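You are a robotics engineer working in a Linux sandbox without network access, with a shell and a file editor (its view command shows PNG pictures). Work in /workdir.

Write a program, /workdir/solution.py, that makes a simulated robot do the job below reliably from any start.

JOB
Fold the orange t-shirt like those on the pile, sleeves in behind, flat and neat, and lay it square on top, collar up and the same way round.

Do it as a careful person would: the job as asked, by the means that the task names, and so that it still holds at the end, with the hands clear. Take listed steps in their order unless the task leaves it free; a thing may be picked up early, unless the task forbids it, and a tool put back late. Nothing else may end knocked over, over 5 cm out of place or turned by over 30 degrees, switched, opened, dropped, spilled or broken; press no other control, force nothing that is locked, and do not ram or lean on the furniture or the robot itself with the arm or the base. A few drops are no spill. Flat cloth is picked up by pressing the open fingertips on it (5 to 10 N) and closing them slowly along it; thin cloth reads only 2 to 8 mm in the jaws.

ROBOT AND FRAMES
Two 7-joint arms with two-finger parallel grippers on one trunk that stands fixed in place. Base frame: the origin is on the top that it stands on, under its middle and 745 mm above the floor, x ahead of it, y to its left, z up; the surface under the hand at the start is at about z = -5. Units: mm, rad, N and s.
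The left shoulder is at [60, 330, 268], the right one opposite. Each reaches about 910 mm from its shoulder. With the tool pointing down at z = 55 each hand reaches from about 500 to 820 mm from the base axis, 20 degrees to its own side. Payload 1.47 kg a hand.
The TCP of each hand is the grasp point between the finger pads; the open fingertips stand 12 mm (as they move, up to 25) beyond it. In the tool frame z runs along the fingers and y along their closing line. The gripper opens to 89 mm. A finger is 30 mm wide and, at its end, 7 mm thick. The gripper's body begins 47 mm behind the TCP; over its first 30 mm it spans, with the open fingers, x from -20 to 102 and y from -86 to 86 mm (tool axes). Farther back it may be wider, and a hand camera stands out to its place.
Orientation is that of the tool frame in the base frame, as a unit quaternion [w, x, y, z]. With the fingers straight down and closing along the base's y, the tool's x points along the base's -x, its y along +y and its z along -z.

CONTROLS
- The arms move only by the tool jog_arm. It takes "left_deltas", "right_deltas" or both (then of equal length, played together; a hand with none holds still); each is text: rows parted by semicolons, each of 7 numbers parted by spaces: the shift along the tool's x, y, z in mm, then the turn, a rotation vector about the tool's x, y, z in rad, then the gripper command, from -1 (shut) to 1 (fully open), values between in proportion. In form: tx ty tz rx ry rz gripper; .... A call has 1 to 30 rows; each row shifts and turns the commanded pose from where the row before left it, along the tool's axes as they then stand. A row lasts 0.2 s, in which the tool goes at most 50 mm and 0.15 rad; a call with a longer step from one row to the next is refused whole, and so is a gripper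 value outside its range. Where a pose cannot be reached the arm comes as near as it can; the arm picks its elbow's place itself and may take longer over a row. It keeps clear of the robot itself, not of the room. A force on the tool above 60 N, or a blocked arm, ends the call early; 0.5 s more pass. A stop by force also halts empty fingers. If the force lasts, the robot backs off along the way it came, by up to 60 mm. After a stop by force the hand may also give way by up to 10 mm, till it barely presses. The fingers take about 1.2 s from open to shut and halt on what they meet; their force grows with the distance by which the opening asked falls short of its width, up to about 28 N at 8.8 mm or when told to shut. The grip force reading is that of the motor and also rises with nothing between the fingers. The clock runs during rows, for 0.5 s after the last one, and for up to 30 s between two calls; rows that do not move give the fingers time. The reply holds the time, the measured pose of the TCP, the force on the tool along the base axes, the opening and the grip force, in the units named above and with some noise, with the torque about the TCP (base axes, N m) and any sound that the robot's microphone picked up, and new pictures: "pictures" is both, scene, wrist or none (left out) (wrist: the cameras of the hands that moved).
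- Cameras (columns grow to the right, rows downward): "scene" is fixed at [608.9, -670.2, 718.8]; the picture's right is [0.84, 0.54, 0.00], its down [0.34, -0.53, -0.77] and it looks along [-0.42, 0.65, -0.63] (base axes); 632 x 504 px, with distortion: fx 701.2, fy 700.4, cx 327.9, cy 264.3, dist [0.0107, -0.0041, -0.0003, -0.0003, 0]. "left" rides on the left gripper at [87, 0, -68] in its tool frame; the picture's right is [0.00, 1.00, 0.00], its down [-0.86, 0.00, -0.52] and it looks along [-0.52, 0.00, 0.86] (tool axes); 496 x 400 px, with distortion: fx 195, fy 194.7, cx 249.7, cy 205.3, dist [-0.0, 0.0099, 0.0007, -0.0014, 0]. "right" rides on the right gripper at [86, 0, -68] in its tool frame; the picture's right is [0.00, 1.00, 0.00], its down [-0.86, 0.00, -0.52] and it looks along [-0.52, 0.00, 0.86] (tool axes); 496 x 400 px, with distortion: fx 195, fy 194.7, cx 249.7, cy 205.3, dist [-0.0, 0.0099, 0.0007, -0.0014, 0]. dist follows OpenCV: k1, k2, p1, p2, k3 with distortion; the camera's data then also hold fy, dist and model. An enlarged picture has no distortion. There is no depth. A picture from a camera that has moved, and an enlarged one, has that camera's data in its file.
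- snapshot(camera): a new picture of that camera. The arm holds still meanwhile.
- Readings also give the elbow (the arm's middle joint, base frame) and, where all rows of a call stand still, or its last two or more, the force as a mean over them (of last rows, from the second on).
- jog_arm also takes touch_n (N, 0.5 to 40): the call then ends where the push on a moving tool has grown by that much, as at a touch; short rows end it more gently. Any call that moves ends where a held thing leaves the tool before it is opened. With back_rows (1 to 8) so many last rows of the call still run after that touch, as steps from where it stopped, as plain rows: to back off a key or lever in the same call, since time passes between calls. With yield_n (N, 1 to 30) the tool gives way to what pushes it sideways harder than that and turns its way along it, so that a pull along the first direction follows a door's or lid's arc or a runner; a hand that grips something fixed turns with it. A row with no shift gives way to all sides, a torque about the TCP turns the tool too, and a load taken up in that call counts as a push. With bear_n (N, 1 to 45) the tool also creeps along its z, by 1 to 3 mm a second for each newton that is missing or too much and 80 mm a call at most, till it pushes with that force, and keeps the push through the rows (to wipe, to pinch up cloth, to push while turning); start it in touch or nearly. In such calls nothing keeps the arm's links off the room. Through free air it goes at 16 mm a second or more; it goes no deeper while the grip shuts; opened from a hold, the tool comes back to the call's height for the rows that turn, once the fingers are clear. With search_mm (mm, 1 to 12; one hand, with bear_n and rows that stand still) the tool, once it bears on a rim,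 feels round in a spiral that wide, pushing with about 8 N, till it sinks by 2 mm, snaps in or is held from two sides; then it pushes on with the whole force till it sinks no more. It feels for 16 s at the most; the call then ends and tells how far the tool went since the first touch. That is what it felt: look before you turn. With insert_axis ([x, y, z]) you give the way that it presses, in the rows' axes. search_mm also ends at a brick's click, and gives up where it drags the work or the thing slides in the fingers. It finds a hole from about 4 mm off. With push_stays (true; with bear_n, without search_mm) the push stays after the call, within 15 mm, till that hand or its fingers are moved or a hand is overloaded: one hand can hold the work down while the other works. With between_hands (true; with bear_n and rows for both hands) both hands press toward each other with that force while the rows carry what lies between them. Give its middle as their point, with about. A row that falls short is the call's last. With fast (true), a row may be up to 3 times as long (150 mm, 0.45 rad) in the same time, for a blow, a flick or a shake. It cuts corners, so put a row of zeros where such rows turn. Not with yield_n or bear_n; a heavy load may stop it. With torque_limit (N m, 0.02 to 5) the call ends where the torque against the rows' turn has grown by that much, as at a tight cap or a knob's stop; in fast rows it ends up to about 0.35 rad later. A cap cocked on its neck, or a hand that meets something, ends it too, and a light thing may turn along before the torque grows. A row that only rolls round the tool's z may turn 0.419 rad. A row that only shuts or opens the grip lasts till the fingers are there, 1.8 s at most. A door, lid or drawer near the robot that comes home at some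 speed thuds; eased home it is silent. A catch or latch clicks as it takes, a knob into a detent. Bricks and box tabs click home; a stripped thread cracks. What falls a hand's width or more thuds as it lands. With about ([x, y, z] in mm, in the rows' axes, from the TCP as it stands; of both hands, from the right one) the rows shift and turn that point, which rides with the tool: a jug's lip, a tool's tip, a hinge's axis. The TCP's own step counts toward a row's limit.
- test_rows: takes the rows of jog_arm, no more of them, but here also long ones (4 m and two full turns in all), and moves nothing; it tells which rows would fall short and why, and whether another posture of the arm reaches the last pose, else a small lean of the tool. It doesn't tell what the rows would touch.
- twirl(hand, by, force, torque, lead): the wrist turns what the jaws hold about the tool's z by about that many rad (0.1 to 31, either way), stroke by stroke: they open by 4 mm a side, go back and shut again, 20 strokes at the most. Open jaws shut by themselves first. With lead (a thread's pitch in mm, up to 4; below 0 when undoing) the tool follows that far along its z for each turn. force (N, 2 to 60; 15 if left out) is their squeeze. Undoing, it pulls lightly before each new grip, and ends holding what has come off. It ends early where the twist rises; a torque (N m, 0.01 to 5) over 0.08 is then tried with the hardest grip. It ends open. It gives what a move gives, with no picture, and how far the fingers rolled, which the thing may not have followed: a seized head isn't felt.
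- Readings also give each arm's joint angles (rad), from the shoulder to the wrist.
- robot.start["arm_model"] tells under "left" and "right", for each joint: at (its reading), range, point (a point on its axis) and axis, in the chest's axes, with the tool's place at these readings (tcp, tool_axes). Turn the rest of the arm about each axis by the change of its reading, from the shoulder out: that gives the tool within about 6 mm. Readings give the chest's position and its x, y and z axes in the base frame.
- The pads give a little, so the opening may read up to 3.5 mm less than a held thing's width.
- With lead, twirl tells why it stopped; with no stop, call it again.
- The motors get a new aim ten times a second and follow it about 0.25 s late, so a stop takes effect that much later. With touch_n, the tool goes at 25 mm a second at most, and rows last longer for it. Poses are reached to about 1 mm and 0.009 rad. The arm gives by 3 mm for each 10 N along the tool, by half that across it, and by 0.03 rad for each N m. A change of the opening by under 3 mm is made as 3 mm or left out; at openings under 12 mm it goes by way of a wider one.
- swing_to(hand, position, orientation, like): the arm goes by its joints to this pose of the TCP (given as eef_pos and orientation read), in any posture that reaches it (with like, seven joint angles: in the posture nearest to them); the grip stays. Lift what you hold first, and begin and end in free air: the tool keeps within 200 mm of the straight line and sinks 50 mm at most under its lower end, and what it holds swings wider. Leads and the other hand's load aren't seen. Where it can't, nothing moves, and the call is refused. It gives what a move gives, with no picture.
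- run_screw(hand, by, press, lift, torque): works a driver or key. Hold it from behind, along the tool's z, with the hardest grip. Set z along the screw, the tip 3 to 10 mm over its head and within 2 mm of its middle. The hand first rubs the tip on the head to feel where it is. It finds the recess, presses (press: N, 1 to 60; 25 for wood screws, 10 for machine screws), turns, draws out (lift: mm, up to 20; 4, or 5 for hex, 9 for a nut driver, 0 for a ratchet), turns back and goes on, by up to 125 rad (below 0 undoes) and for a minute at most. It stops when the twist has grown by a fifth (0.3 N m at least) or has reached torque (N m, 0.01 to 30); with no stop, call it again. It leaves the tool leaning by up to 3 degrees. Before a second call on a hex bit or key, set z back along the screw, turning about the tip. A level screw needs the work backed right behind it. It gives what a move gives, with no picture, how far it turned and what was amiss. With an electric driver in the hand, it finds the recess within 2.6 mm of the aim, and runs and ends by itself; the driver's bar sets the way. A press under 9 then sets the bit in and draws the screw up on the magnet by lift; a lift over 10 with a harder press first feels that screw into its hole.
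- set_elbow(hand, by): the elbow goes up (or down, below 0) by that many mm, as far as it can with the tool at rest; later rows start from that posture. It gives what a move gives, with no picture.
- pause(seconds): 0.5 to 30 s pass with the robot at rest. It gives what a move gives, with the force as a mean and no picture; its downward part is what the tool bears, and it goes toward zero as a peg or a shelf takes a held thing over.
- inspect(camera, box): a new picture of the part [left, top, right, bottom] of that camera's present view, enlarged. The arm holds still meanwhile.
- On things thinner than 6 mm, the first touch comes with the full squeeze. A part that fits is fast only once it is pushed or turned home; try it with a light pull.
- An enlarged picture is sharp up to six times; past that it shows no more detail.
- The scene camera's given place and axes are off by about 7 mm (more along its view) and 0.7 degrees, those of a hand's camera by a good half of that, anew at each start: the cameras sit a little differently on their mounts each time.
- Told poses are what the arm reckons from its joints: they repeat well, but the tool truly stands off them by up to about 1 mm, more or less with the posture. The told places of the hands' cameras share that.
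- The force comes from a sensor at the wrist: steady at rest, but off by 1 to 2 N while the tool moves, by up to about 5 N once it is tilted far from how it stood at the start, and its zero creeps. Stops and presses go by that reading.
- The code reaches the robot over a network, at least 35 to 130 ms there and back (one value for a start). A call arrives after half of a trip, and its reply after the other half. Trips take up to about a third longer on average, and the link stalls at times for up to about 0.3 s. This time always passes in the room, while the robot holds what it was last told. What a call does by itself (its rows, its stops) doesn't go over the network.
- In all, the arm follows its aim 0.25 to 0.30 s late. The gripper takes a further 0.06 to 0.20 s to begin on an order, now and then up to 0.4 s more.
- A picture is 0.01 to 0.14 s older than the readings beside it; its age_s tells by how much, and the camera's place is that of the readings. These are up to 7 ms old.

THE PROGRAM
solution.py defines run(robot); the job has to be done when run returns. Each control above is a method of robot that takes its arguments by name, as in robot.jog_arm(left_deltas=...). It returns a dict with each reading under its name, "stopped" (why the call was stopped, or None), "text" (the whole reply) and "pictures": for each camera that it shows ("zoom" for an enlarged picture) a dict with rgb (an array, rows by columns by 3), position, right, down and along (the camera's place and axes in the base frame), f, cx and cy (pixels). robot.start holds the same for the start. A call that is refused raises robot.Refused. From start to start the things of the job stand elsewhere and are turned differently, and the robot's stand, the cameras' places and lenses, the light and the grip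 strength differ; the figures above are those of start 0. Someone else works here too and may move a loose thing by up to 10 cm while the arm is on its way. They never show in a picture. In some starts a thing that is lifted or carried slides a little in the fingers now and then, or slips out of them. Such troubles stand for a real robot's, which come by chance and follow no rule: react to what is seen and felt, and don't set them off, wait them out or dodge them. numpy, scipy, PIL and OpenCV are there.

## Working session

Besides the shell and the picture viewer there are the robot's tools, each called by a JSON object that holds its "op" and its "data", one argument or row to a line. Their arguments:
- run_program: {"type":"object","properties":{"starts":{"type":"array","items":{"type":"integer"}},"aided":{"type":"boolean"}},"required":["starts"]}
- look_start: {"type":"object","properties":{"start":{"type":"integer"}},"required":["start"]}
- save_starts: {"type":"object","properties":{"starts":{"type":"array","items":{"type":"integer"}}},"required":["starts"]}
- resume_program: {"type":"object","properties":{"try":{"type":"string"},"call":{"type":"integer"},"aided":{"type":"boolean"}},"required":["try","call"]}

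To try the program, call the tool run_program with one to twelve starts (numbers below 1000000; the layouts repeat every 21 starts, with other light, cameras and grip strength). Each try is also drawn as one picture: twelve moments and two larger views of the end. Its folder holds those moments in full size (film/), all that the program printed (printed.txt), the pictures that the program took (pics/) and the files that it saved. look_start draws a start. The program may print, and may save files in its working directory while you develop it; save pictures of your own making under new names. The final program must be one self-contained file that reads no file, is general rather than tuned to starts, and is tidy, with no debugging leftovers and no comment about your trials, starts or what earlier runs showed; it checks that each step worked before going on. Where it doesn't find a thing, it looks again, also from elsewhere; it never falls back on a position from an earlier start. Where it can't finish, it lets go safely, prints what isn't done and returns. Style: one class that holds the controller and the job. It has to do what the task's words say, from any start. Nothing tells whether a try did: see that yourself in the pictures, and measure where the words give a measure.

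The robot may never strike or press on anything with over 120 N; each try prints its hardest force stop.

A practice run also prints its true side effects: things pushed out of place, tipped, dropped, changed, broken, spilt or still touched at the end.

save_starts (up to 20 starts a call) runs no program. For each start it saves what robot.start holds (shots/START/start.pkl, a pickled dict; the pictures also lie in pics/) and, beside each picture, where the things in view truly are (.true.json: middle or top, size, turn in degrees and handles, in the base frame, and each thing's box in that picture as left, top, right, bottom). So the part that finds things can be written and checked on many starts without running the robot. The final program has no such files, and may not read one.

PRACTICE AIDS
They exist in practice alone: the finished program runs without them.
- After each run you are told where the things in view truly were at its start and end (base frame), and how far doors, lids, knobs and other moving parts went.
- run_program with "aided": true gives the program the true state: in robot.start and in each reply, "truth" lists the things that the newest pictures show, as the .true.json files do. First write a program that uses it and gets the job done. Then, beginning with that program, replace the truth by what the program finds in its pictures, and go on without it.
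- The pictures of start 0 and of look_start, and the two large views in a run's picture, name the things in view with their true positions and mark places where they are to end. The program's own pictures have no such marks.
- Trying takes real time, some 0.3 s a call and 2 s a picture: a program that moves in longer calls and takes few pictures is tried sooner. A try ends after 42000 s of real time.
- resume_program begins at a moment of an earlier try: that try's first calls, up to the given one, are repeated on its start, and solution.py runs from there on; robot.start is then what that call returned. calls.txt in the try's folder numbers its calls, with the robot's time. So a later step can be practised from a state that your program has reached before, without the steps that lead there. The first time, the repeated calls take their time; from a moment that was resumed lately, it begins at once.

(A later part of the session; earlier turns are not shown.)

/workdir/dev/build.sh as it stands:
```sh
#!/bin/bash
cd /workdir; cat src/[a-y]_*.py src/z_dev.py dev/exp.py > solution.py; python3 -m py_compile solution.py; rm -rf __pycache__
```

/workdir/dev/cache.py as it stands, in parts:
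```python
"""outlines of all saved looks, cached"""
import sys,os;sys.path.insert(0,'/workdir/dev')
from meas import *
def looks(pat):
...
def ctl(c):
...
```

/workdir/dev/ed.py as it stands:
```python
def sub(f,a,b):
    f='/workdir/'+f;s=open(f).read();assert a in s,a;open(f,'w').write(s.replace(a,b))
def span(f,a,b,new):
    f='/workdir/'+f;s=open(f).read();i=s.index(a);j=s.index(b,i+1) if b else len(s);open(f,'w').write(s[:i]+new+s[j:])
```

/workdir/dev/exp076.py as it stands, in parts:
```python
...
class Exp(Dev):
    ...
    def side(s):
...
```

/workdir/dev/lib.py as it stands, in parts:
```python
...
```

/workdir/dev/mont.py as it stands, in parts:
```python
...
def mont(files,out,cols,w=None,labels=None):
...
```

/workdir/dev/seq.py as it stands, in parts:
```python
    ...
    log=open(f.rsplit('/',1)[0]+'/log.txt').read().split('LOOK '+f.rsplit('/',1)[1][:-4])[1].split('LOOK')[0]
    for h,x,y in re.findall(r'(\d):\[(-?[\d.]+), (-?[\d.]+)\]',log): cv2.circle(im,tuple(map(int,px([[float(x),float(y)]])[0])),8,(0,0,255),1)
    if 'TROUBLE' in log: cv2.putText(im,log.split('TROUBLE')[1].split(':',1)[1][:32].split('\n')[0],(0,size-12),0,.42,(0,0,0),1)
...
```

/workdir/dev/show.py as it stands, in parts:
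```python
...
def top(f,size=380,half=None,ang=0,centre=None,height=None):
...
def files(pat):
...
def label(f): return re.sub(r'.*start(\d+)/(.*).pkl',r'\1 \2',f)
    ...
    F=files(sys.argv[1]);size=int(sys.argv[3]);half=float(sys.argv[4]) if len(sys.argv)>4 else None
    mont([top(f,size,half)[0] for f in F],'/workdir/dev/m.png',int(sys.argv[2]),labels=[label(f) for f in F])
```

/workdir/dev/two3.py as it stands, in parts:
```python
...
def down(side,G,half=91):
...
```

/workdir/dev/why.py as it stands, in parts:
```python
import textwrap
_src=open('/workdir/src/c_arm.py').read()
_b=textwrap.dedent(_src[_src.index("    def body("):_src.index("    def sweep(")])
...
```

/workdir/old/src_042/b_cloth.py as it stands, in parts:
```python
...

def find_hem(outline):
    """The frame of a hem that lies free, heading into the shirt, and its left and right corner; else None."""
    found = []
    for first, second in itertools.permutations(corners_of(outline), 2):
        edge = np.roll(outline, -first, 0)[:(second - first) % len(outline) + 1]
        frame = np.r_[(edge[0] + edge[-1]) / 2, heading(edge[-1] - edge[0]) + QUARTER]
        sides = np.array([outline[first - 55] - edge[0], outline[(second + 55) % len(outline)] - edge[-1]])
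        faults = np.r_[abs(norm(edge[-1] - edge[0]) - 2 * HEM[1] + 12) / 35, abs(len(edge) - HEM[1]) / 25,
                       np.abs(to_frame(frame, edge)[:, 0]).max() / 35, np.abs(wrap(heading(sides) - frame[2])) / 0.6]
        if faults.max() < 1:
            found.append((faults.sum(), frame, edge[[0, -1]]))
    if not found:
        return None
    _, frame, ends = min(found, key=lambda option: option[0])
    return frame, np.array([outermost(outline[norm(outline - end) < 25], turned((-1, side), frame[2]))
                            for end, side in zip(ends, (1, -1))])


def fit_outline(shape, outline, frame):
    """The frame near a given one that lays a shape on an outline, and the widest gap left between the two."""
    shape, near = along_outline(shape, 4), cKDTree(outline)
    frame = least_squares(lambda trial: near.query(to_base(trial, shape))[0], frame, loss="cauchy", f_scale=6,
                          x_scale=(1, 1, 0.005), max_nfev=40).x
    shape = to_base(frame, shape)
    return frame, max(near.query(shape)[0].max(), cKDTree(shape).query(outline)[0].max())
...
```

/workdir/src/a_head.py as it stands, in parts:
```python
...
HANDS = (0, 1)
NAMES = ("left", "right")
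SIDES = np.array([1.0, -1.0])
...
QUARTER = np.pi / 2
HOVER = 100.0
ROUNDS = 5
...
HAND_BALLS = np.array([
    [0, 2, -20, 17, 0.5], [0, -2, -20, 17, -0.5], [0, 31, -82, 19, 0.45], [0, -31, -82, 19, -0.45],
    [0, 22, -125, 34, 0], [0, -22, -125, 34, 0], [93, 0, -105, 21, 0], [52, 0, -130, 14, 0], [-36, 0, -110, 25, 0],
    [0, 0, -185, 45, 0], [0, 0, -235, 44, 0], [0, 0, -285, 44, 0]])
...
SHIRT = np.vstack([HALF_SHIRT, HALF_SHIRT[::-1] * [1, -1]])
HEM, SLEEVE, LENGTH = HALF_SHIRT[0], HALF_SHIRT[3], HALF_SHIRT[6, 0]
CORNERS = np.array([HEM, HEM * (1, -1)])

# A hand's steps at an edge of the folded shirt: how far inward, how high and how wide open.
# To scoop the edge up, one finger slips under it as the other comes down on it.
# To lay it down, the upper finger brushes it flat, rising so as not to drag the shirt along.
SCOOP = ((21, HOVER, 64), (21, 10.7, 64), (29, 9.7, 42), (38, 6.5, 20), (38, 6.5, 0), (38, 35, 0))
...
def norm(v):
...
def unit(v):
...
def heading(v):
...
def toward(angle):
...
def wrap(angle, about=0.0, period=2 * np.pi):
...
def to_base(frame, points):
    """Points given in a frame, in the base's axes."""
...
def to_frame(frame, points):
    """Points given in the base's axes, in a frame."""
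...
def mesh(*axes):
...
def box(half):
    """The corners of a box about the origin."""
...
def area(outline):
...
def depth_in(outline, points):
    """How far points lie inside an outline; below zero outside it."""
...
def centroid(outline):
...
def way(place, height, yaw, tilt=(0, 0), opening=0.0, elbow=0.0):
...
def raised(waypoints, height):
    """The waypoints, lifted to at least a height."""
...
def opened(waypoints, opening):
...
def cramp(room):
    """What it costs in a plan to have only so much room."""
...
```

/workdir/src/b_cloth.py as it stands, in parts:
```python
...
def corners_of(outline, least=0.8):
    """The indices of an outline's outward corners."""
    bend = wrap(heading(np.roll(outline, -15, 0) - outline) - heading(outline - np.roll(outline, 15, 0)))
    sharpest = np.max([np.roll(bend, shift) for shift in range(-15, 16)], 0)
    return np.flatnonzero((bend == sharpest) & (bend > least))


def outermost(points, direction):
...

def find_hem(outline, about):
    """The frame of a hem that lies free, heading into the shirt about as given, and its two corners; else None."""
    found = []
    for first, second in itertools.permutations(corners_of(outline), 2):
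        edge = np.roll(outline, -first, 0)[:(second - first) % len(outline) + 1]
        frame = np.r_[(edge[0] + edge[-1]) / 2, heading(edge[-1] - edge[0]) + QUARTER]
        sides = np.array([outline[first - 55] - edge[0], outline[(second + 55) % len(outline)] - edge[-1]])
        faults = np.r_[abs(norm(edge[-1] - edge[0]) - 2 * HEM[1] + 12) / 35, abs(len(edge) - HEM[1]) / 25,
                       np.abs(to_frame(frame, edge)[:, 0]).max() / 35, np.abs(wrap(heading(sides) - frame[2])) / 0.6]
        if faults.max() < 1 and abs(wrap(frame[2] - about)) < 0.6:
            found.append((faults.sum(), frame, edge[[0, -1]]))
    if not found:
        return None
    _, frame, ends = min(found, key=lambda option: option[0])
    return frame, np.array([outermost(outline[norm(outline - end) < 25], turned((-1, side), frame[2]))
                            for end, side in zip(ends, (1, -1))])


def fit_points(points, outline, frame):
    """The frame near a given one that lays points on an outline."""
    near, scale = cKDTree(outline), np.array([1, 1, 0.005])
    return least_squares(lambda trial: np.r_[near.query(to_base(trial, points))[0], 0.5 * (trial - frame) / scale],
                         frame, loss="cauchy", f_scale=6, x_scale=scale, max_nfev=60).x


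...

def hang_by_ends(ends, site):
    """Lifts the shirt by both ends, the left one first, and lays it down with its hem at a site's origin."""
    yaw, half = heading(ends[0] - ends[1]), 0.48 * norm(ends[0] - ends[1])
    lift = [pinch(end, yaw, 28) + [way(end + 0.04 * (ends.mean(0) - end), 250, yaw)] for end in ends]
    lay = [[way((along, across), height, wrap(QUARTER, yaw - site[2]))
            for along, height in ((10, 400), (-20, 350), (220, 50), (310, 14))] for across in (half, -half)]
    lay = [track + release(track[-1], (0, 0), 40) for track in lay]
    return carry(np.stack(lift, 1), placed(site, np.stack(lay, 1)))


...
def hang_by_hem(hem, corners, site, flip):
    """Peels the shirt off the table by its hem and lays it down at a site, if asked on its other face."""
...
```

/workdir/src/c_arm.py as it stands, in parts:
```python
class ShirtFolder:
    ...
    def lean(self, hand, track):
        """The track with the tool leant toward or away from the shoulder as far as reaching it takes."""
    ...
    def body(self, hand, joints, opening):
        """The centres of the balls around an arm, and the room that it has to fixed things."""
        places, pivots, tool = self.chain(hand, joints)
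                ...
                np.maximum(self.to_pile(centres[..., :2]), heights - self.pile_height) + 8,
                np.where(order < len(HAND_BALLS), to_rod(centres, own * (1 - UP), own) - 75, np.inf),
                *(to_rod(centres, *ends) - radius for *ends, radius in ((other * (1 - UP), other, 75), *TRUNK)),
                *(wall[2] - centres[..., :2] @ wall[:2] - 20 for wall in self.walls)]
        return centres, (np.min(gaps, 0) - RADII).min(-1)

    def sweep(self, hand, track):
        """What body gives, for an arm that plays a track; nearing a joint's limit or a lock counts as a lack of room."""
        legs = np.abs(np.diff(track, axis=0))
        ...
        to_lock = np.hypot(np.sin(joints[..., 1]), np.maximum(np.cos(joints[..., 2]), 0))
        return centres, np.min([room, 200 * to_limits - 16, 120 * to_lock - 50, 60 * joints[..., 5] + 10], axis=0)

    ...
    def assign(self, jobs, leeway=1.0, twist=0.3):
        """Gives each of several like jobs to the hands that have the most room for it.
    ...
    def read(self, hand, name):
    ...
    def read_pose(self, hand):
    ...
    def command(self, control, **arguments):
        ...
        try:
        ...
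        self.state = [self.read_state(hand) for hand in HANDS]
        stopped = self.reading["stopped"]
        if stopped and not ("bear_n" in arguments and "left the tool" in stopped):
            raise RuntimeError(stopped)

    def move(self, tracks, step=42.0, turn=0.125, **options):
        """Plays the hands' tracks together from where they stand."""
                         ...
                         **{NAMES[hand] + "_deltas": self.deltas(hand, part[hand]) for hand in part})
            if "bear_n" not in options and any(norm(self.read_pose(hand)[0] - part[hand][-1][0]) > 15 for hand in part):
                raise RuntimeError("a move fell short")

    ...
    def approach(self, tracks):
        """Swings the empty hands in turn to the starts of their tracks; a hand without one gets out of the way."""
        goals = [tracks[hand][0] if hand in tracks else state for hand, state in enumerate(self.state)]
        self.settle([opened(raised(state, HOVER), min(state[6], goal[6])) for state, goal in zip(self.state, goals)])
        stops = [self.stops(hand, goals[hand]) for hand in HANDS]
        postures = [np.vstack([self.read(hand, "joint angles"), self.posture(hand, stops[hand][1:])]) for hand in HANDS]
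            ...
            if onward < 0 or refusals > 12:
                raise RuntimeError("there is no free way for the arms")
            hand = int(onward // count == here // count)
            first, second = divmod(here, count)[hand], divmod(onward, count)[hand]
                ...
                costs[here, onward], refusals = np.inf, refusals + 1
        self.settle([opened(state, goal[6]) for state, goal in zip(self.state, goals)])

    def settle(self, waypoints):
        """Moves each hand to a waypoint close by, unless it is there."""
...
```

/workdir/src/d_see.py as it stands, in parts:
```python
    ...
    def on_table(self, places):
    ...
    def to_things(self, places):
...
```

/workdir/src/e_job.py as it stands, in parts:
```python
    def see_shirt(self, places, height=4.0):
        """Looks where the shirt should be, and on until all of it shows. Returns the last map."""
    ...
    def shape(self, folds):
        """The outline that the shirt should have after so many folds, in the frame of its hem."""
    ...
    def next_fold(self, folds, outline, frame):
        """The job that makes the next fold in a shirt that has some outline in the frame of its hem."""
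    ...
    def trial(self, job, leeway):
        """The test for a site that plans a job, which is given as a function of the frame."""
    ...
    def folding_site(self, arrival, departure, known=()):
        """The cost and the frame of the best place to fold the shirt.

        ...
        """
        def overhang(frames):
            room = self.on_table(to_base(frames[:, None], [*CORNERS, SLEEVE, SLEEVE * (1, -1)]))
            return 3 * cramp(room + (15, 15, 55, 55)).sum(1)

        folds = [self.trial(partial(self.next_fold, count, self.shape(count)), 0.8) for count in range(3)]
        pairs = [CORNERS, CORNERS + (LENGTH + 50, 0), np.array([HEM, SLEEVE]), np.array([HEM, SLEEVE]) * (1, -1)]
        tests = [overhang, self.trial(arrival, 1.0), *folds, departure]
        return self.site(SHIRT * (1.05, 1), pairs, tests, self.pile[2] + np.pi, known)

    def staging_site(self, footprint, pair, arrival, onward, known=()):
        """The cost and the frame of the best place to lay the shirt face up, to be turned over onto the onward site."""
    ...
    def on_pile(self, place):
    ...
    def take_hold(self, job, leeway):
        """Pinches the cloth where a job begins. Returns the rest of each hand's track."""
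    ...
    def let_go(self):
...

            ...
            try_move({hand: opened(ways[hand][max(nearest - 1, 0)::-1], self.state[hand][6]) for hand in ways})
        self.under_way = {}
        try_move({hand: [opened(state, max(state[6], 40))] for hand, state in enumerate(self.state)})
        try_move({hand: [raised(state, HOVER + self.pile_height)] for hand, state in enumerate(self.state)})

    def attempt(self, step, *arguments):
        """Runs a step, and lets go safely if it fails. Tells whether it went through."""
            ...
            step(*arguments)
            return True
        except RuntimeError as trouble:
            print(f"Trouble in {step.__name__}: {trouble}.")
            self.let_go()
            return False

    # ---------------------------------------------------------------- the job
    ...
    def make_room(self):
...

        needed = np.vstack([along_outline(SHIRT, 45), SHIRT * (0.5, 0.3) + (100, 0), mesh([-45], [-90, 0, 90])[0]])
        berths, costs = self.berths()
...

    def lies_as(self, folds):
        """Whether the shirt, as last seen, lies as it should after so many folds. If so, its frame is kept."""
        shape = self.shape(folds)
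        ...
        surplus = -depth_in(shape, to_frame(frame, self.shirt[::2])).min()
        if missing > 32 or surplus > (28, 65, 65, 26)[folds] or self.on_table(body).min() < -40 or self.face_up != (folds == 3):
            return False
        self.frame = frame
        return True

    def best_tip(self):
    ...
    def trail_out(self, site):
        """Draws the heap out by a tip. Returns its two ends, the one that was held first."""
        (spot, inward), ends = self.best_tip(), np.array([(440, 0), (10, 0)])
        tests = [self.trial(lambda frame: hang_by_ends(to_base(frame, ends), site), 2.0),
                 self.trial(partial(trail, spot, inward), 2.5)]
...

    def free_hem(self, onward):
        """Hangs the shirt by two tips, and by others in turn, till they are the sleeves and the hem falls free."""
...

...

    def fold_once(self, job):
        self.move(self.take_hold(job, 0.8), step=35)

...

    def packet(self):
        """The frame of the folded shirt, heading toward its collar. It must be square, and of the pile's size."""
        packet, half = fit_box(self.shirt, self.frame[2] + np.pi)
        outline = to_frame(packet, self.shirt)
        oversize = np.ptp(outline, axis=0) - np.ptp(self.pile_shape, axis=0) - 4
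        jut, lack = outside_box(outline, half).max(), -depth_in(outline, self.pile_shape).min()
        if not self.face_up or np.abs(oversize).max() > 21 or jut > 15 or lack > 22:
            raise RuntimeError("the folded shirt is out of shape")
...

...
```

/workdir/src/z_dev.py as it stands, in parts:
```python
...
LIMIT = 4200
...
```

```bash
cd /workdir && cat > /tmp/e.py <<'E'
import sys;sys.path.insert(0,'/workdir/dev')
from ed import *
span('src/b_cloth.py' if 'def find_hem' in open('/workdir/src/b_cloth.py').read() else 'src/a_head.py','def find_hem(','def fit_points(','''def find_hem(outline):
    """The frame of a hem that lies free, heading into the shirt, and its two corners; None if none shows.

    A hem is a straight edge of the right length, with a side leading squarely away from each end.
    """
    found = []
    for middle in range(0, len(outline), 3):
        rim = np.take(outline, middle + np.arange(-150, 151), axis=0, mode="wrap")
        frame = np.r_[rim[100:201].mean(0), heading(rim[200] - rim[100]) + QUARTER]
        rim = to_frame(frame, rim)
        sides = unit(rim[[10, 290]] - rim[[50, 250]])
        ends = rim[[50, 250]] - sides * rim[[50, 250], :1] / np.maximum(sides[:, :1], 0.1)
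        corners = np.array([outermost(rim, (-1, side)) for side in SIDES])
        faults = np.abs(np.r_[(ends[:, 1] * SIDES - 152) / 22, heading(sides) / 0.52, np.ptp(heading(sides)) / 0.6,
                              np.abs(rim[100:201, 0]).max() / 16, norm(corners - ends) / 39])
        if faults.max() < 1 and area(outline) > 80000:
            found.append((faults.sum(), to_base(frame, corners)))
    if not found:
        return None
    _, corners = min(found, key=lambda option: option[0])
    return np.r_[corners.mean(0), heading(corners[1] - corners[0]) + QUARTER], corners


''')
B='src/b_cloth.py'
sub(B,'''def hang_by_ends(ends, site):
    """Lifts the shirt by both ends, the left one first, and lays it down with its hem at a site's origin."""''','''def hang_by_ends(ends, draw, site):
    """Lifts the shirt by both ends, the left one first, lowers it at a site's origin and draws it out so far."""''')
sub(B,'''    lay = [[way((along, across), height, wrap(QUARTER, yaw - site[2]))
            for along, height in ((10, 400), (-20, 350), (220, 50), (310, 14))] for across in (half, -half)]''','''    steps = ((10, draw + 90), (-20, draw + 40), (draw - 90, 50), (draw, 14))
    lay = [[way((along, across), height, wrap(QUARTER, yaw - site[2])) for along, height in steps]
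           for across in (half, -half)]''')
C='src/c_arm.py'
sub(C,'''        self.under_way = {}
        self.state''','''        self.under_way, self.jams = {}, []
        self.state''')
sub(C,'''own) - 75, np.inf),
''','''own) - 75, np.inf),
                np.where(order < len(HAND_BALLS) + 4, norm(centres - centres[..., -2:-1, :]) - 48, np.inf),
''')
sub(C,'''"""What body gives, for an arm that plays a track; nearing a joint's limit or a lock counts as a lack of room."""''','''"""What body gives, for an arm that plays a track.

        Nearing a joint's limit, a lock or a posture in which the arm has jammed counts as a lack of room.
        """''')
sub(C,'''        return centres, np.min([room, 200 * to_limits - 16, 120 * to_lock - 50, 60 * joints[..., 5] + 10], axis=0)''','''        to_jams = [np.where(hand == jammed, 100 * norm((joints - at)[..., :6]) - 5, np.inf) for jammed, at in self.jams]
        return centres, np.min([room, 200 * to_limits - 16, 120 * to_lock - 50, 60 * joints[..., 5] + 10, *to_jams], 0)''')
sub(C,'''        stopped = self.reading["stopped"]
        if stopped and''','''        stopped = self.reading["stopped"] or ""
        if "blocked" in stopped or "limit" in stopped:
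            self.note_jam(hand for hand in HANDS if f"{NAMES[hand]} hand" in stopped)
        if stopped and''')
sub(C,'''    def move(self, tracks''','''    def note_jam(self, hands):
        self.jams += [(hand, self.read(hand, "joint angles")) for hand in hands]

    def move(self, tracks''')
sub(C,'''            if "bear_n" not in options and any(norm(self.read_pose(hand)[0] - part[hand][-1][0]) > 15 for hand in part):
''','''            short = [hand for hand in part if norm(self.read_pose(hand)[0] - part[hand][-1][0]) > 15]
            if short and "bear_n" not in options:
                self.note_jam(short)
''')
sub(C,'''        """Swings the empty hands in turn to the starts of their tracks; a hand without one gets out of the way."""
        goals = [tracks[hand][0] if hand in tracks else state for hand, state in enumerate(self.state)]
        self.settle([opened(raised(state, HOVER), min(state[6], goal[6])) for state, goal in zip(self.state, goals)])
''','''        """Brings the empty hands to the starts of their tracks; a hand without one gets out of the way."""
        goals = [tracks[hand][0] if hand in tracks else state for hand, state in enumerate(self.state)]
        for height in (HOVER, 170, 260):
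            self.settle([opened(raised(now, height), min(now[6], goal[6])) for now, goal in zip(self.state, goals)])
            if self.swing_in_turn(tracks, goals):
                self.settle([opened(now, goal[6]) for now, goal in zip(self.state, goals)])
                return
        raise RuntimeError("there is no free way for the arms")

    def swing_in_turn(self, tracks, goals):
        """Swings the hands to their goals by the stops and in the order that are best. Tells whether it found a way."""
''')
sub(C,'''                raise RuntimeError("there is no free way for the arms")
            hand =''','''                return False
            hand =''')
sub(C,'''        self.settle([opened(state, goal[6]) for state, goal in zip(self.state, goals)])

''','''        return True

''')
J='src/e_job.py'
sub(J,'''        def overhang(frames):
            room = self.on_table(to_base(frames[:, None], [*CORNERS, SLEEVE, SLEEVE * (1, -1)]))
            return 3 * cramp(room + (15, 15, 55, 55)).sum(1)
''','''        def margins(frames):
            room = self.on_table(to_base(frames[:, None], SHIRT[[0, -1, 3, -4, 5, -6]]))
            past_hem = self.to_things(to_base(frames[:, None], PAST_HEM))
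            return 3 * cramp(room + (15, 15, 55, 55, 30, 30)).sum(1) + 2 * cramp(past_hem + 15).sum(1)
''')
sub(J,'tests = [overhang,','tests = [margins,')
sub(J,'mesh([-45], [-90, 0, 90])[0]','PAST_HEM')
sub('src/a_head.py','''CORNERS = np.array([HEM, HEM * (1, -1)])
''','''CORNERS = np.array([HEM, HEM * (1, -1)])

# Where the fingers go as they lay the collar down on the hem.
PAST_HEM = np.array([[-45, -90], [-45, 0], [-45, 90]])
''')
sub(J,'''        if missing > 32 or surplus > (28, 65, 65, 26)[folds] or self.on_table(body).min() < -40 or self.face_up != (folds == 3):
            return False
        self.frame = frame
        return True
''','''        if missing > 32 or surplus > (28, 65, 65, 30)[folds]:
            return False
        self.frame = frame
        return True

    def ready_to_fold(self):
        """Whether the flat shirt lies on its face, where the arms have room for all the folds."""
        plans = (self.assign([self.next_fold(folds, self.shape(folds), self.frame)], 0.8)[0] for folds in range(3))
        return not self.face_up and all(room > -5 for _, room, _ in plans)
''')
sub(J,'''"""Whether the shirt, as last seen, lies as it should after so many folds. If so, its frame is kept."""''','''"""Whether the shirt, as last seen, has the outline of one with so many folds. If so, its frame is kept."""''')
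sub(J,'hang_by_ends(to_base(frame, ends), site), 2.0)','hang_by_ends(to_base(frame, ends), SHORT_DRAW, site), 2.0)')
sub('src/a_head.py','''# A hand's steps at''','''# How far the shirt is drawn out after hanging by its sleeves, and after hanging by any two tips.
SHORT_DRAW, LONG_DRAW = 310, 440

# A hand's steps at''')
span(J,'    def free_hem(','    def fold_once(','''    def hang(self, job, leeway, shakes):
        """Lifts the shirt as a job says, shakes it so many times where it hangs highest, and lays it down."""
        tracks = self.take_hold(job, leeway)
        self.move({hand: track[:-7] for hand, track in tracks.items()})
        if shakes:
            self.move({hand: [track[-8] - way((0, 0), 70, 0), track[-8]] * shakes for hand, track in tracks.items()},
                      step=130, turn=0.38, fast=True)
        self.move({hand: track[-7:] for hand, track in tracks.items()})

    def hanging_site(self, draw, onward, spots=None, known=()):
        """The best place to lay the shirt after it has hung by two spots; if none are given, they lie near it."""
        tips = np.array([(draw + 10, 225), (draw + 10, -225)])
        arrival = self.trial(lambda at: hang_by_ends(to_base(at, tips) if spots is None else spots, draw, at), 2.2)
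        if known and arrival(known)[0] < 20:
            return known[0]
        return self.staging_site(box((draw / 2, 190)) + (draw / 2, 0), tips, arrival, onward, known)[1]

    def free_hem(self, onward, ends=None):
        """Hangs the shirt by two ends, if need be those of the heap, and then by others, till the hem falls free."""
        known = []
        if ends is None:
            known = [self.hanging_site(SHORT_DRAW, onward)]
            ends = self.trail_out(known[0])
        for exchanged in (1, 0, 1, 0, 1):
            draw, shakes = (SHORT_DRAW, 0) if known else (LONG_DRAW, 3)
            spots = np.array([end + 10 * unit(self.shirt[norm(self.shirt - end) < 40].mean(0) - end) for end in ends])
            site, known = self.hanging_site(draw, onward, spots, known), []
            self.hang(hang_by_ends(spots, draw, site), 2.5, shakes)
            self.see_shirt(to_base(site, [(-10, 200), (draw + 50, 260), (draw + 50, -260), (-10, -200)]))
            if hem := find_hem(self.shirt):
                # Laid down by its sleeves, the shirt has its collar flopped over the emblem.
                self.face_up |= np.cos(hem[0][2] - site[2]) > 0.8
                return
            ends = [outermost(self.shirt, toward(site[2] + 1.1 * side)) for side in SIDES]
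            ends[exchanged] = outermost(self.shirt, -toward(site[2]))
        raise RuntimeError("the hem does not come free")

    def sound_ends(self):
        """Two ends of a shirt that lies out with a part doubled over: both sleeves, or those of its better side."""
        sleeves = np.array([outermost(self.shirt, toward(self.frame[2] + 1.2 * side)) for side in SIDES])
        better = np.argmax(norm(sleeves - centroid(self.shirt)))
        if self.random.random() < 0.5:
            sleeves[1 - better] = outermost(self.shirt, toward(self.frame[2] + 2.4 * SIDES[better]))
        return sleeves

    def turn_over(self, hem, onward, onward_cost, leeway):
        """Lifts the shirt by its hem, shakes the sleeves down and lays it out: face down if it can, else face up."""
        cost, flip = np.inf, True
        if self.face_up:
            cost, site = self.folding_site(partial(hang_by_hem, *hem, flip=True), self.departure, [onward])
        if cost > onward_cost + 50:
            arrival = self.trial(partial(hang_by_hem, *hem, flip=not self.face_up), leeway)
            detour, stage = self.staging_site(SHIRT, CORNERS + (LENGTH + 50, 0), arrival, onward)
            if cost > onward_cost + detour + 20:
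                site, flip = stage, not self.face_up
        self.hang(hang_by_hem(*hem, site, flip), leeway, 3)
        self.frame = site
        self.see_shirt(to_base(site, SHIRT))

    def spread(self):
        """Brings the shirt to lie flat on its face. Where hanging it by the hem doesn't help, it takes other ends."""
        cost, onward = self.folding_site(lay_by_hem, self.departure)
        self.see_shirt(self.shirt, 8)
        failures = doubled = 0
        for _ in range(14):
            hem = failures < 2 and doubled < 2 and find_hem(self.shirt)
            if hem and self.attempt(self.turn_over, hem, onward, cost, 1 + 1.5 * failures):
                failures, doubled = 0, 0 if self.lies_as(0) else doubled + 1 + (area(self.shirt) < 0.85 * area(SHIRT))
                if not doubled and self.ready_to_fold():
                    return
            elif not hem and self.attempt(self.free_hem, onward, self.sound_ends() if doubled else None):
                failures = doubled = 0
            else:
                failures, doubled = failures + 1 if hem else 0, 0
                self.see_shirt(self.shirt, 8)
        raise RuntimeError("the shirt does not come to lie flat on its face")

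''')
sub(J,'''    def packet(self):
        """The frame of the folded shirt, heading toward its collar. It must be square, and of the pile's size."""''','''    def packet(self):
        """The frame of the folded shirt, heading toward its collar.

        It must be square and of the pile's size, with some slack until it is pulled taut and patted on the pile.
        """''')
sub(J,'''        if not self.face_up or np.abs(oversize).max() > 21 or jut > 15 or lack > 22:''','''        slack = 0 if self.on_pile(packet[:2]) else 4
        if not self.face_up or max(np.abs(oversize).max() - 21, jut - 15, lack - 24) > slack:''')
E
python3 /tmp/e.py; grep -n "corners_of" src/*.py; python3 - <<'E'
import sys;sys.path.insert(0,'/workdir/dev')
from cache import *
L=[c for c in looks('05[2-9]*/,06*/,07*/') if c['t'] and any(k in c['f'] for k in('free_hem','turn_over','spread','trail'))]
n=r=0
for c in L:
    h=find_hem(c['o']);H=np.array(c['t']['own_corners'])[:2,:2];o=c['o']
    pos=250<norm(H[0]-H[1])<345 and depth_in(o,H).max()<35 and depth_in(o,H.mean(0)[None])[0]<40
    if h: n+=1;r+=min(norm(h[1]-H).max(),norm(h[1][::-1]-H).max())<50; assert to_frame(h[0],centroid(o))[0]>0 and to_frame(h[0],h[1])[0,1]>0
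    elif pos: print('missed',label(c['f']),area(o))
print(n,r,area(SHIRT))
print(sorted((round(area(c['o'])/area(SHIRT),2),bool(ctl(c).lies_as(0))) for c in L if 'turn_over' in c['f'] and c['st']['frame'] is not None)[:22])
E
cat dev/dry.py dev/dr.sh | head -60
```

```text
src/b_cloth.py:3:def corners_of(outline, least=0.8):
src/e_job.py:353:        middle, tips = centroid(self.shirt), self.shirt[corners_of(self.shirt, 0.1)]
missed 183 08_free_hem 118004.92214422187
missed 201 07_trail_out 51002.27576840704
missed 233 07_free_hem 71922.58467084239
missed 236 22_trail_out 44004.68185591293
missed 250 18_free_hem 71627.4727552189
150 126 147317.0
[(0.56, False), (0.75, False), (0.76, False), (0.78, False), (0.78, False), (0.78, False), (0.78, False), (0.79, False), (0.79, False), (0.81, False), (0.84, False), (0.84, True), (0.84, True), (0.86, True), (0.88, True), (0.88, True), (0.88, True), (0.89, True), (0.89, True), (0.89, True), (0.9, True), (0.9, True)]
"""dry run of the job's motions with ideal cloth"""
import sys,os;os.environ['OMP_NUM_THREADS']=os.environ['OPENBLAS_NUM_THREADS']='1';sys.path.insert(0,'/workdir/dev')
from lib import *
import mock,traceback
exec(open('/workdir/solution.py').read())
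ROOMS=pickle.load(open('/workdir/runs/rooms.pkl','rb'))
exec(open('/workdir/dev/why.py').read())
class Dry(Exp):
    def reach_for(s,plan):
        if plan[0]>25: s.robot.log('WHY '+sys._getframe(2).f_code.co_name+' '+why(s,plan[2]))
        s.drawn.append((s.shirt,plan[2]))
        return super().reach_for(plan)
    def approach(s,tracks):
        try: super().approach(tracks)
        except RuntimeError as e:
            L=e.__traceback__.tb_next.tb_frame.f_locals;P=L['postures'];n=L['count']
            print(s.i,'NOWAY final',*[f.round() for f in L['final']]);d=dijkstra(L['costs'],indices=0)[:-1].reshape(n,n);print(' reach',np.isfinite(d).any(1)*1,np.isfinite(d).any(0)*1)
            for h in HANDS:
                print(' ',h,P[h][0],P[h][1],s.body(h,P[h],40)[1].round())
                r=s.swing_rooms(h,P).min(0);print('   from',r[0,:,0].round(),'to goal',r[:,1].max(-1).round())
            raise SystemError
    def survey(s):
        super().survey()
        return [(h,r['pictures'][NAMES[h]]) for r in survey(s.i) for h in HANDS]
    def read_room(s,shots):
        for k in('edges','walls','pile','pile_half'): setattr(s,k,ROOMS[s.i][k])
        for k in('mount','white'): setattr(s,k,np.array([ROOMS[s.i][k][h] for h in NAMES]))
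        s.fake=ROOMS[s.i]['heap'];s.up=False
    def move(s,tracks,**k):
        if 'touch_n' in k:
            (h,t),=tracks.items();t[0][2]=0 if t[0][2]<0 else 40;super().move(tracks);raise RuntimeError('touch')
        super().move(tracks,**k)
    def look(s,places,height=4):
        fr=sys._getframe(2);who=fr.f_code.co_name;L=fr.f_locals;P=np.r_[BLUE[s.i][:2],np.radians(BLUE[s.i][3]+90)] if s.pile_shape is None else s.pile
        if who=='trail_out': s.fake=to_base(s.lastsite,[(0,0),(60,-30),(300,-40),(470,0),(300,50),(60,90),(60,30)])
        elif who=='free_hem': s.fake=to_base(L['site'],[(0,159),(0,-159),(240,-160),(290,-230),(290,230),(240,160)]);s.up=True
        elif who=='turn_over': s.fake=to_base(L['site'],SHIRT[::-1]);s.up=s.up!=L['flip']
        elif who=='fold': s.fake=places;s.up=L['goal']==3
        elif who=='slide_pile' and L['stacked']: s.fake=places
        elif who=='see_packet': s.fake=to_base(L['frame'],box((109,89)))
        def warmth(shots,centre,half,height):
            cells=centre+mesh(*[np.linspace(-half,half,500)]*2);w=np.zeros((500,500),np.float32)
            def fill(p,v): cv2.fillPoly(w,[((p-centre+half)*499/2/half).round().astype(np.int32)[:,::-1]],v)
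            fill(to_base(P,[(107,87),(-107,87),(-107,-87),(107,-87),(107,-45),(95,0),(107,45)]),-.6);fill(s.fake,1)
            if s.up: fill(centroid(s.fake)+box((20,20)),0)
            return cells,w
        s.warmth=warmth;out=ShirtFolder.look(s,places,height);del s.warmth;return out
def one(n):
    os.makedirs(f'/tmp/mock/start{n}',exist_ok=True);os.chdir(f'/tmp/mock/start{n}')
    m=mock.Mock(n);m.nw=8;s=Dry(Tap(m));s.i=n%21;s.vary(n);s.drawn=[];t0=time.time()
    try: s.do_job()
    except SystemError: pass
    P=np.array(m.path);B=[s.body(h,P[:,1+7*h:8+7*h],P[:,15+h]) for h in HANDS];r=np.array([B[0][1],B[1][1],room_between(B[0][0],B[1][0])])
    print(n,'t',m.st['t'],'calls',m.n,'cpu',round(time.time()-t0),'rooms',*[l.split('room=')[1].split()[0]+'/'+l.split('cost=')[1].split()[0] for l in open('log.txt') if 'HOLD' in l],'sites',*[l.split('cost=')[1].split()[0] for l in open('log.txt') if 'SITE' in l],'least',r.min(1).round(),P[r.argmin(1),0],flush=True)
    im=np.full((280,400,3),255,np.uint8)
    def px(p): p=np.asarray(p);return np.c_[(800-p[:,1])/4,(880-p[:,0])/4].astype(np.int32)
    P=mesh(880-4*np.arange(280.),800-4*np.arange(400.));im[np.minimum(s.on_table(P),s.to_things(P))<0]=190
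    im[(s.walls[:,2]-P@s.walls[:,:2].T).min(-1)<0]=(90,140,90)
    def draw(p,c,closed=True): cv2.polylines(im,[px(p)],closed,c,1,cv2.LINE_AA)
    draw(to_base(s.pile,[(0,0),(110,0)]),(255,0,0))
```

```bash
cd /workdir && python3 - <<'E'
import sys;sys.path.insert(0,'/workdir/dev')
from ed import *
sub('src/b_cloth.py','def corners_of(outline, least=0.8):\n    """The indices of an outline\'s outward corners."""','def corners_of(outline):\n    """An outline\'s outward corners."""')
sub('src/b_cloth.py','return np.flatnonzero((bend == sharpest) & (bend > least))','return outline[(bend == sharpest) & (bend > 0.1)]')
sub('src/e_job.py','self.shirt[corners_of(self.shirt, 0.1)]','corners_of(self.shirt)')
E
cat > dev/exp.py <<'E'
RESUME = {}; ROUNDS = 3; LIMIT = 6500
class Exp(Dev):
    force = None
    def vary(s, n):
        s.force = {5: "table", 18: "table", 19: "table", 0: "table", 7: "table", 12: "table", 9: "pile", 13: "pile", 17: "pile"}.get(n % 21) if n > 1000 else None
    def packet(s):
        p = super().packet()
        if s.force == "table" or (s.force == "pile" and s.on_pile(p[:2])):
            s.force = None; raise RuntimeError("forced")
        return p
    def best_carry(self, packet, outline):
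        plan = super().best_carry(packet, outline)
        for hand, track in plan[2].items():
            pitch = self.lean(hand, track[-5])[4:6] @ toward(self.pile[2])
            track[-8:-5, :2] -= np.outer((150, 150, 50), min(pitch, 0) * toward(self.pile[2]))
        return plan
E
bash dev/build.sh && cat dev/dr.sh && timeout 560 bash dev/dr.sh 2 18
```

```text
cd /workdir; dev/build.sh; python3 dev/dry.py $@ 2>&1 | grep -v "^Done" | uniq | cut -c1-220 | tail -60; cd /tmp/mock; for i in ${@:-$(seq 0 19)}; do grep -H "WHY.*=" start$i/log.txt | sed 's/.log.txt.*WHY//' | head -4; done
The orange shirt lies folded on the pile.
2 t 220.5 calls 106 cpu 164 rooms 19/6 31/0 32/0 20/6 20/2 20/7 5/26 16/16 31/0 17/8 sites 231 160 18 3 167 least [ 16. -14.  -3.] [88. 19. 89.]
The orange shirt lies folded on the pile.
18 t 223.2 calls 108 cpu 215 rooms 31/0 25/0 16/12 20/5 19/10 8/31 35/0 14/66 20/3 sites 470 284 34 3 275 least [ 6. 12.  8.] [43. 78. 99.]
start2 fold_once R:lock3@2/21=5 R:other15@2/21=7 R:edge0@1/21=10 L:edge0@11/21=14
start18 fold_once arms6-8@1/21=8 L:lim11@14/21=9 R:lock7@8/21=18
start18 logged arms22-5@25/26=14
```

{"op": "run_program", "data": {
  "starts": [21002,21023,21006,21005,21018,21019,21000,21007,21012,21009,21013,21017],
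  "aided": true
}}

```text
start 21002: the program ran to its end; ended at 426 s after 126 calls; force stops 0; side effects: none; picture: runs/078_start21002/film.png
truly, at the start (base frame, mm): orange t-shirt middle [212.0, -137.0, 17.0], its own corners (two of the hem, then the upper outer ends) [[229.0, -130.0, -7.0], [166.0, -110.0, -7.0], [125.0, -97.0, -3.0], [310.0, -147.0, -8.0]], the middle of its top edge [135.0, -51.0, -7.0], 24% lying open; folded blue t-shirt middle [429.0, -591.0, 22.0], turned -36.0 degrees; folded green t-shirt middle [428.0, -575.0, 1.0], turned -38.0 degrees
truly, at the end (base frame, mm): orange t-shirt middle [417.0, -607.0, 46.0], its own corners (two of the hem, then the upper outer ends) [[449.0, -537.0, 38.0], [487.0, -560.0, 42.0], [396.0, -571.0, 55.0], [430.0, -577.0, 56.0]], the middle of its top edge [498.0, -527.0, 35.0], 26% lying open
The orange shirt lies folded on the pile.

start 21023: the program ran to its end; ended at 565 s after 147 calls; force stops 0; side effects: none; picture: runs/078_start21023/film.png
truly, at the start (base frame, mm): orange t-shirt middle [212.0, -137.0, 17.0], its own corners (two of the hem, then the upper outer ends) [[229.0, -130.0, -7.0], [166.0, -110.0, -7.0], [125.0, -97.0, -3.0], [310.0, -147.0, -8.0]], the middle of its top edge [135.0, -51.0, -7.0], 24% lying open; folded blue t-shirt middle [429.0, -591.0, 22.0], turned -36.0 degrees; folded green t-shirt middle [428.0, -575.0, 1.0], turned -38.0 degrees
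truly, at the end (base frame, mm): orange t-shirt middle [426.0, -602.0, 46.0], its own corners (two of the hem, then the upper outer ends) [[461.0, -528.0, 40.0], [498.0, -559.0, 37.0], [454.0, -642.0, 41.0], [405.0, -553.0, 45.0]], the middle of its top edge [503.0, -522.0, 35.0], 26% lying open
The orange shirt lies folded on the pile.

start 21006: the program ran to its end; ended at 449 s after 135 calls; force stops 0; side effects: none; picture: runs/078_start21006/film.png
truly, at the start (base frame, mm): orange t-shirt middle [204.0, -148.0, 21.0], its own corners (two of the hem, then the upper outer ends) [[217.0, -134.0, -3.0], [151.0, -144.0, -3.0], [109.0, -151.0, 1.0], [297.0, -114.0, -3.0]], the middle of its top edge [97.0, -106.0, -3.0], 24% lying open; folded blue t-shirt middle [487.0, -557.0, 27.0], turned -73.0 degrees; folded green t-shirt middle [491.0, -547.0, 6.0], turned -76.0 degrees
truly, at the end (base frame, mm): orange t-shirt middle [470.0, -561.0, 50.0], its own corners (two of the hem, then the upper outer ends) [[531.0, -541.0, 43.0], [537.0, -576.0, 46.0], [504.0, -515.0, 64.0], [456.0, -541.0, 42.0]], the middle of its top edge [566.0, -523.0, 39.0], 27% lying open
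The orange shirt lies folded on the pile.

start 21005: the program ran to its end; ended at 769 s after 187 calls; force stops 0; side effects: wh pile was pushed out of place; picture: runs/078_start21005/film.png
truly, at the start (base frame, mm): orange t-shirt middle [176.0, 55.0, 25.0], its own corners (two of the hem, then the upper outer ends) [[163.0, 69.0, 0.0], [165.0, 3.0, 0.0], [167.0, -39.0, 4.0], [153.0, 151.0, 0.0]], the middle of its top edge [121.0, -46.0, 0.0], 24% lying open; folded blue t-shirt middle [474.0, 326.0, 30.0], turned 53.0 degrees; folded green t-shirt middle [458.0, 326.0, 9.0], turned 50.0 degrees
truly, at the end (base frame, mm): orange t-shirt middle [341.0, 135.0, 4.0], its own corners (two of the hem, then the upper outer ends) [[277.0, 398.0, 8.0], [529.0, 302.0, 4.0], [456.0, -52.0, 12.0], [97.0, 110.0, 13.0]], the middle of its top edge [274.0, -50.0, 1.0], 92% lying open
Trouble in fold_and_stack: forced.
failed: TimeoutError('dev limit')

start 21018: the program ran to its end; ended at 731 s after 203 calls; force stops 0; side effects: none; picture: runs/078_start21018/film.png
truly, at the start (base frame, mm): orange t-shirt middle [292.0, 271.0, 16.0], its own corners (two of the hem, then the upper outer ends) [[311.0, 272.0, -8.0], [258.0, 312.0, -8.0], [224.0, 337.0, -4.0], [381.0, 229.0, -9.0]], the middle of its top edge [248.0, 377.0, -8.0], 24% lying open; folded blue t-shirt middle [178.0, -85.0, 22.0], turned -98.0 degrees; folded green t-shirt middle [189.0, -83.0, 0.0], turned -101.0 degrees
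truly, at the end (base frame, mm): orange t-shirt middle [256.0, 207.0, 7.0], its own corners (two of the hem, then the upper outer ends) [[185.0, 193.0, -6.0], [184.0, 243.0, 0.0], [226.0, 206.0, 4.0], [304.0, 209.0, 2.0]], the middle of its top edge [162.0, 227.0, 8.0], 25% lying open
Trouble in fold_and_stack: forced.
failed: TimeoutError('dev limit')

start 21019: the program ran to its end; ended at 807 s after 193 calls; force stops 0; side effects: wh pile was pushed out of place; picture: runs/078_start21019/film.png
truly, at the start (base frame, mm): orange t-shirt middle [222.0, -180.0, 21.0], its own corners (two of the hem, then the upper outer ends) [[204.0, -173.0, -3.0], [236.0, -232.0, -3.0], [256.0, -269.0, 1.0], [159.0, -104.0, -3.0]], the middle of its top edge [217.0, -295.0, -3.0], 24% lying open; folded blue t-shirt middle [286.0, 157.0, 27.0], turned 116.0 degrees; folded green t-shirt middle [280.0, 152.0, 6.0], turned 114.0 degrees
truly, at the end (base frame, mm): orange t-shirt middle [285.0, -260.0, 7.0], its own corners (two of the hem, then the upper outer ends) [[473.0, -381.0, -3.0], [484.0, -154.0, 0.0], [210.0, -111.0, -3.0], [177.0, -336.0, 1.0]], the middle of its top edge [186.0, -248.0, 4.0], 62% lying open
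Trouble in fold_and_stack: forced.
failed: TimeoutError('dev limit')

start 21000: the program ran to its end; ended at 759 s after 183 calls; force stops 0; side effects: none; picture: runs/078_start21000/film.png
truly, at the start (base frame, mm): orange t-shirt middle [255.0, -180.0, 21.0], its own corners (two of the hem, then the upper outer ends) [[271.0, -169.0, -3.0], [204.0, -164.0, -3.0], [162.0, -161.0, 1.0], [353.0, -169.0, -4.0]], the middle of its top edge [161.0, -114.0, -3.0], 24% lying open; folded blue t-shirt middle [241.0, -515.0, 27.0], turned -67.0 degrees; folded green t-shirt middle [249.0, -501.0, 5.0], turned -70.0 degrees
truly, at the end (base frame, mm): orange t-shirt middle [401.0, -50.0, 1.0], its own corners (two of the hem, then the upper outer ends) [[317.0, 197.0, 7.0], [591.0, 120.0, 0.0], [589.0, -218.0, 3.0], [241.0, -126.0, 19.0]], the middle of its top edge [346.0, -238.0, -3.0], 91% lying open
Trouble in fold_and_stack: forced.
failed: TimeoutError('dev limit')

start 21007: the program ran to its end; ended at 900 s after 231 calls; force stops 0; side effects: none; picture: runs/078_start21007/film.png
truly, at the start (base frame, mm): orange t-shirt middle [314.0, -16.0, 25.0], its own corners (two of the hem, then the upper outer ends) [[296.0, -12.0, 0.0], [338.0, -64.0, 0.0], [365.0, -96.0, 4.0], [238.0, 47.0, 0.0]], the middle of its top edge [331.0, -129.0, 0.0], 24% lying open; folded blue t-shirt middle [462.0, 403.0, 30.0], turned 84.0 degrees; folded green t-shirt middle [449.0, 399.0, 9.0], turned 81.0 degrees
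truly, at the end (base frame, mm): orange t-shirt middle [307.0, 202.0, 12.0], its own corners (two of the hem, then the upper outer ends) [[155.0, 272.0, 1.0], [168.0, 65.0, 27.0], [181.0, 297.0, 14.0], [462.0, 280.0, 10.0]], the middle of its top edge [385.0, 159.0, 30.0], 46% lying open
Trouble in fold_and_stack: forced.
Trouble in free_hem: the hem does not come free.
Trouble in free_hem: stopped in row 3 (left hand): the held thing left the tool; the commanded pose is now the measured one.
failed: TimeoutError('dev limit')

start 21012: the program ran to its end; ended at 842 s after 206 calls; force stops 0; side effects: wh pile was pushed out of place; picture: runs/078_start21012/film.png
truly, at the start (base frame, mm): orange t-shirt middle [254.0, -238.0, 23.0], its own corners (two of the hem, then the upper outer ends) [[236.0, -244.0, -2.0], [299.0, -267.0, -2.0], [339.0, -281.0, 2.0], [156.0, -223.0, -2.0]], the middle of its top edge [327.0, -327.0, -1.0], 24% lying open; folded blue t-shirt middle [238.0, 121.0, 28.0], turned 92.0 degrees; folded green t-shirt middle [226.0, 115.0, 7.0], turned 89.0 degrees
truly, at the end (base frame, mm): orange t-shirt middle [251.0, -188.0, 10.0], its own corners (two of the hem, then the upper outer ends) [[315.0, -78.0, 13.0], [419.0, -276.0, 1.0], [418.0, -126.0, 2.0], [3.0, -240.0, 2.0]], the middle of its top edge [184.0, -80.0, -1.0], 49% lying open
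Trouble in fold_and_stack: forced.
Trouble in turn_over: stopped in row 4 (left hand): the held thing left the tool; the commanded pose is now the measured one.
Trouble in turn_over: the fingers did not catch the cloth.
Trouble in free_hem: stopped in row 19 (right hand): the arm was blocked (arm near the robot's body); the commanded pose is now the measured one.
While letting go: a move fell short.
Trouble in fold_and_stack: a move fell short.
While letting go: a move fell short.
failed: TimeoutError('dev limit')

start 21009: the program ran to its end; ended at 866 s after 234 calls; force stops 0; side effects: none; picture: runs/078_start21009/film.png
truly, at the start (base frame, mm): orange t-shirt middle [240.0, -14.0, 24.0], its own corners (two of the hem, then the upper outer ends) [[258.0, -7.0, 0.0], [195.0, 14.0, 0.0], [154.0, 26.0, 4.0], [339.0, -25.0, 0.0]], the middle of its top edge [164.0, 72.0, 0.0], 24% lying open; folded blue t-shirt middle [277.0, -471.0, 30.0], turned -102.0 degrees; folded green t-shirt middle [287.0, -474.0, 9.0], turned -105.0 degrees
truly, at the end (base frame, mm): orange t-shirt middle [399.0, 180.0, 7.0], its own corners (two of the hem, then the upper outer ends) [[314.0, 424.0, 6.0], [565.0, 324.0, 9.0], [510.0, 80.0, 3.0], [258.0, 182.0, 2.0]], the middle of its top edge [347.0, -17.0, 0.0], 74% lying open
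Trouble in fold_and_stack: forced.
failed: TimeoutError('dev limit')

start 21013: the program ran to its end; ended at 732 s after 197 calls; force stops 0; side effects: none; picture: runs/078_start21013/film.png
truly, at the start (base frame, mm): orange t-shirt middle [224.0, -48.0, 16.0], its own corners (two of the hem, then the upper outer ends) [[205.0, -49.0, -8.0], [259.0, -87.0, -8.0], [294.0, -111.0, -4.0], [134.0, -7.0, -9.0]], the middle of its top edge [271.0, -152.0, -8.0], 24% lying open; folded blue t-shirt middle [351.0, 439.0, 22.0], turned 99.0 degrees; folded green t-shirt middle [340.0, 427.0, 1.0], turned 96.0 degrees
truly, at the end (base frame, mm): orange t-shirt middle [354.0, -29.0, -3.0], its own corners (two of the hem, then the upper outer ends) [[294.0, 202.0, -8.0], [519.0, 175.0, 0.0], [478.0, -151.0, -3.0], [178.0, -130.0, 9.0]], the middle of its top edge [319.0, -215.0, -8.0], 87% lying open
Trouble in fold_and_stack: forced.
Trouble in free_hem: stopped in row 10 (left hand): the held thing left the tool; the commanded pose is now the measured one.
failed: TimeoutError('dev limit')

start 21017: the program ran to its end; ended at 699 s after 183 calls; force stops 0; side effects: none; picture: runs/078_start21017/film.png
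truly, at the start (base frame, mm): orange t-shirt middle [279.0, -84.0, 17.0], its own corners (two of the hem, then the upper outer ends) [[297.0, -78.0, -7.0], [235.0, -53.0, -7.0], [196.0, -37.0, -3.0], [376.0, -102.0, -7.0]], the middle of its top edge [209.0, 8.0, -7.0], 24% lying open; folded blue t-shirt middle [369.0, -346.0, 23.0], turned -97.0 degrees; folded green t-shirt middle [378.0, -342.0, 2.0], turned -99.0 degrees
truly, at the end (base frame, mm): orange t-shirt middle [367.0, 177.0, 2.0], its own corners (two of the hem, then the upper outer ends) [[205.0, 289.0, 2.0], [259.0, 97.0, 23.0], [427.0, -69.0, -6.0], [434.0, 376.0, -4.0]], the middle of its top edge [471.0, 176.0, -7.0], 62% lying open
Trouble in fold_and_stack: forced.
Trouble in free_hem: the fingers did not catch the cloth.
failed: TimeoutError('dev limit')
```

```bash
cd /workdir && cp -r src old/src_078 && cat > dev/seq2.py <<'E'
"""one row per run: looks from after the first trouble that matches"""
import sys;sys.path.insert(0,'/workdir/dev')
from show import *
cols,size=int(sys.argv[2]),int(sys.argv[3]);key=sys.argv[4] if len(sys.argv)>4 else '';ims=[];Ls=[]
for pat in sys.argv[1].split(','):
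    F=[f for f in files(pat) if 'pile' not in f and 'packet' not in f];full=open(F[0].rsplit('/',1)[0]+'/log.txt').read();full=full[full.index(key):]
    F=[f for f in F if 'LOOK '+f.rsplit('/',1)[1][:-4] in full][:cols]
    for f in F:
        im,px,d,s=top(f,size,320)
        for t in d['truth'] or []:
            if t['name'].startswith('orange'):
                for p,c in zip(px(np.array(t['own_corners']+[t['neck']])[:,:2]),[(255,0,0)]*2+[(0,200,0)]*2+[(255,255,255)]): cv2.circle(im,tuple(map(int,p)),3,c,-1)
        log=full.split('LOOK '+f.rsplit('/',1)[1][:-4])[1].split('LOOK')[0]
        for h,x,y in re.findall(r'(\d):\[(-?[\d.]+), (-?[\d.]+)\]',log): cv2.circle(im,tuple(map(int,px([[float(x),float(y)]])[0])),7,(0,0,255),1)
        if 'TROUBLE' in log: cv2.putText(im,log.split('TROUBLE')[1].split('\n')[0].split(':')[-1][:26],(0,size-12),0,.38,(0,255,255),1)
        ims.append(im);Ls.append(label(f)[-15:] if len(ims)%cols!=1 else label(f))
    for _ in range(cols-len(F)): ims.append(np.zeros_like(im));Ls.append('')
mont(ims,'/workdir/dev/m.png',cols,labels=Ls)
E
python3 dev/seq2.py 078_start21000/,078_start21005/,078_start21007/,078_start21009/,078_start21012/,078_start21013/,078_start21017/,078_start21018/,078_start21019/ 11 180 forced
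```

```text
(no output)
```

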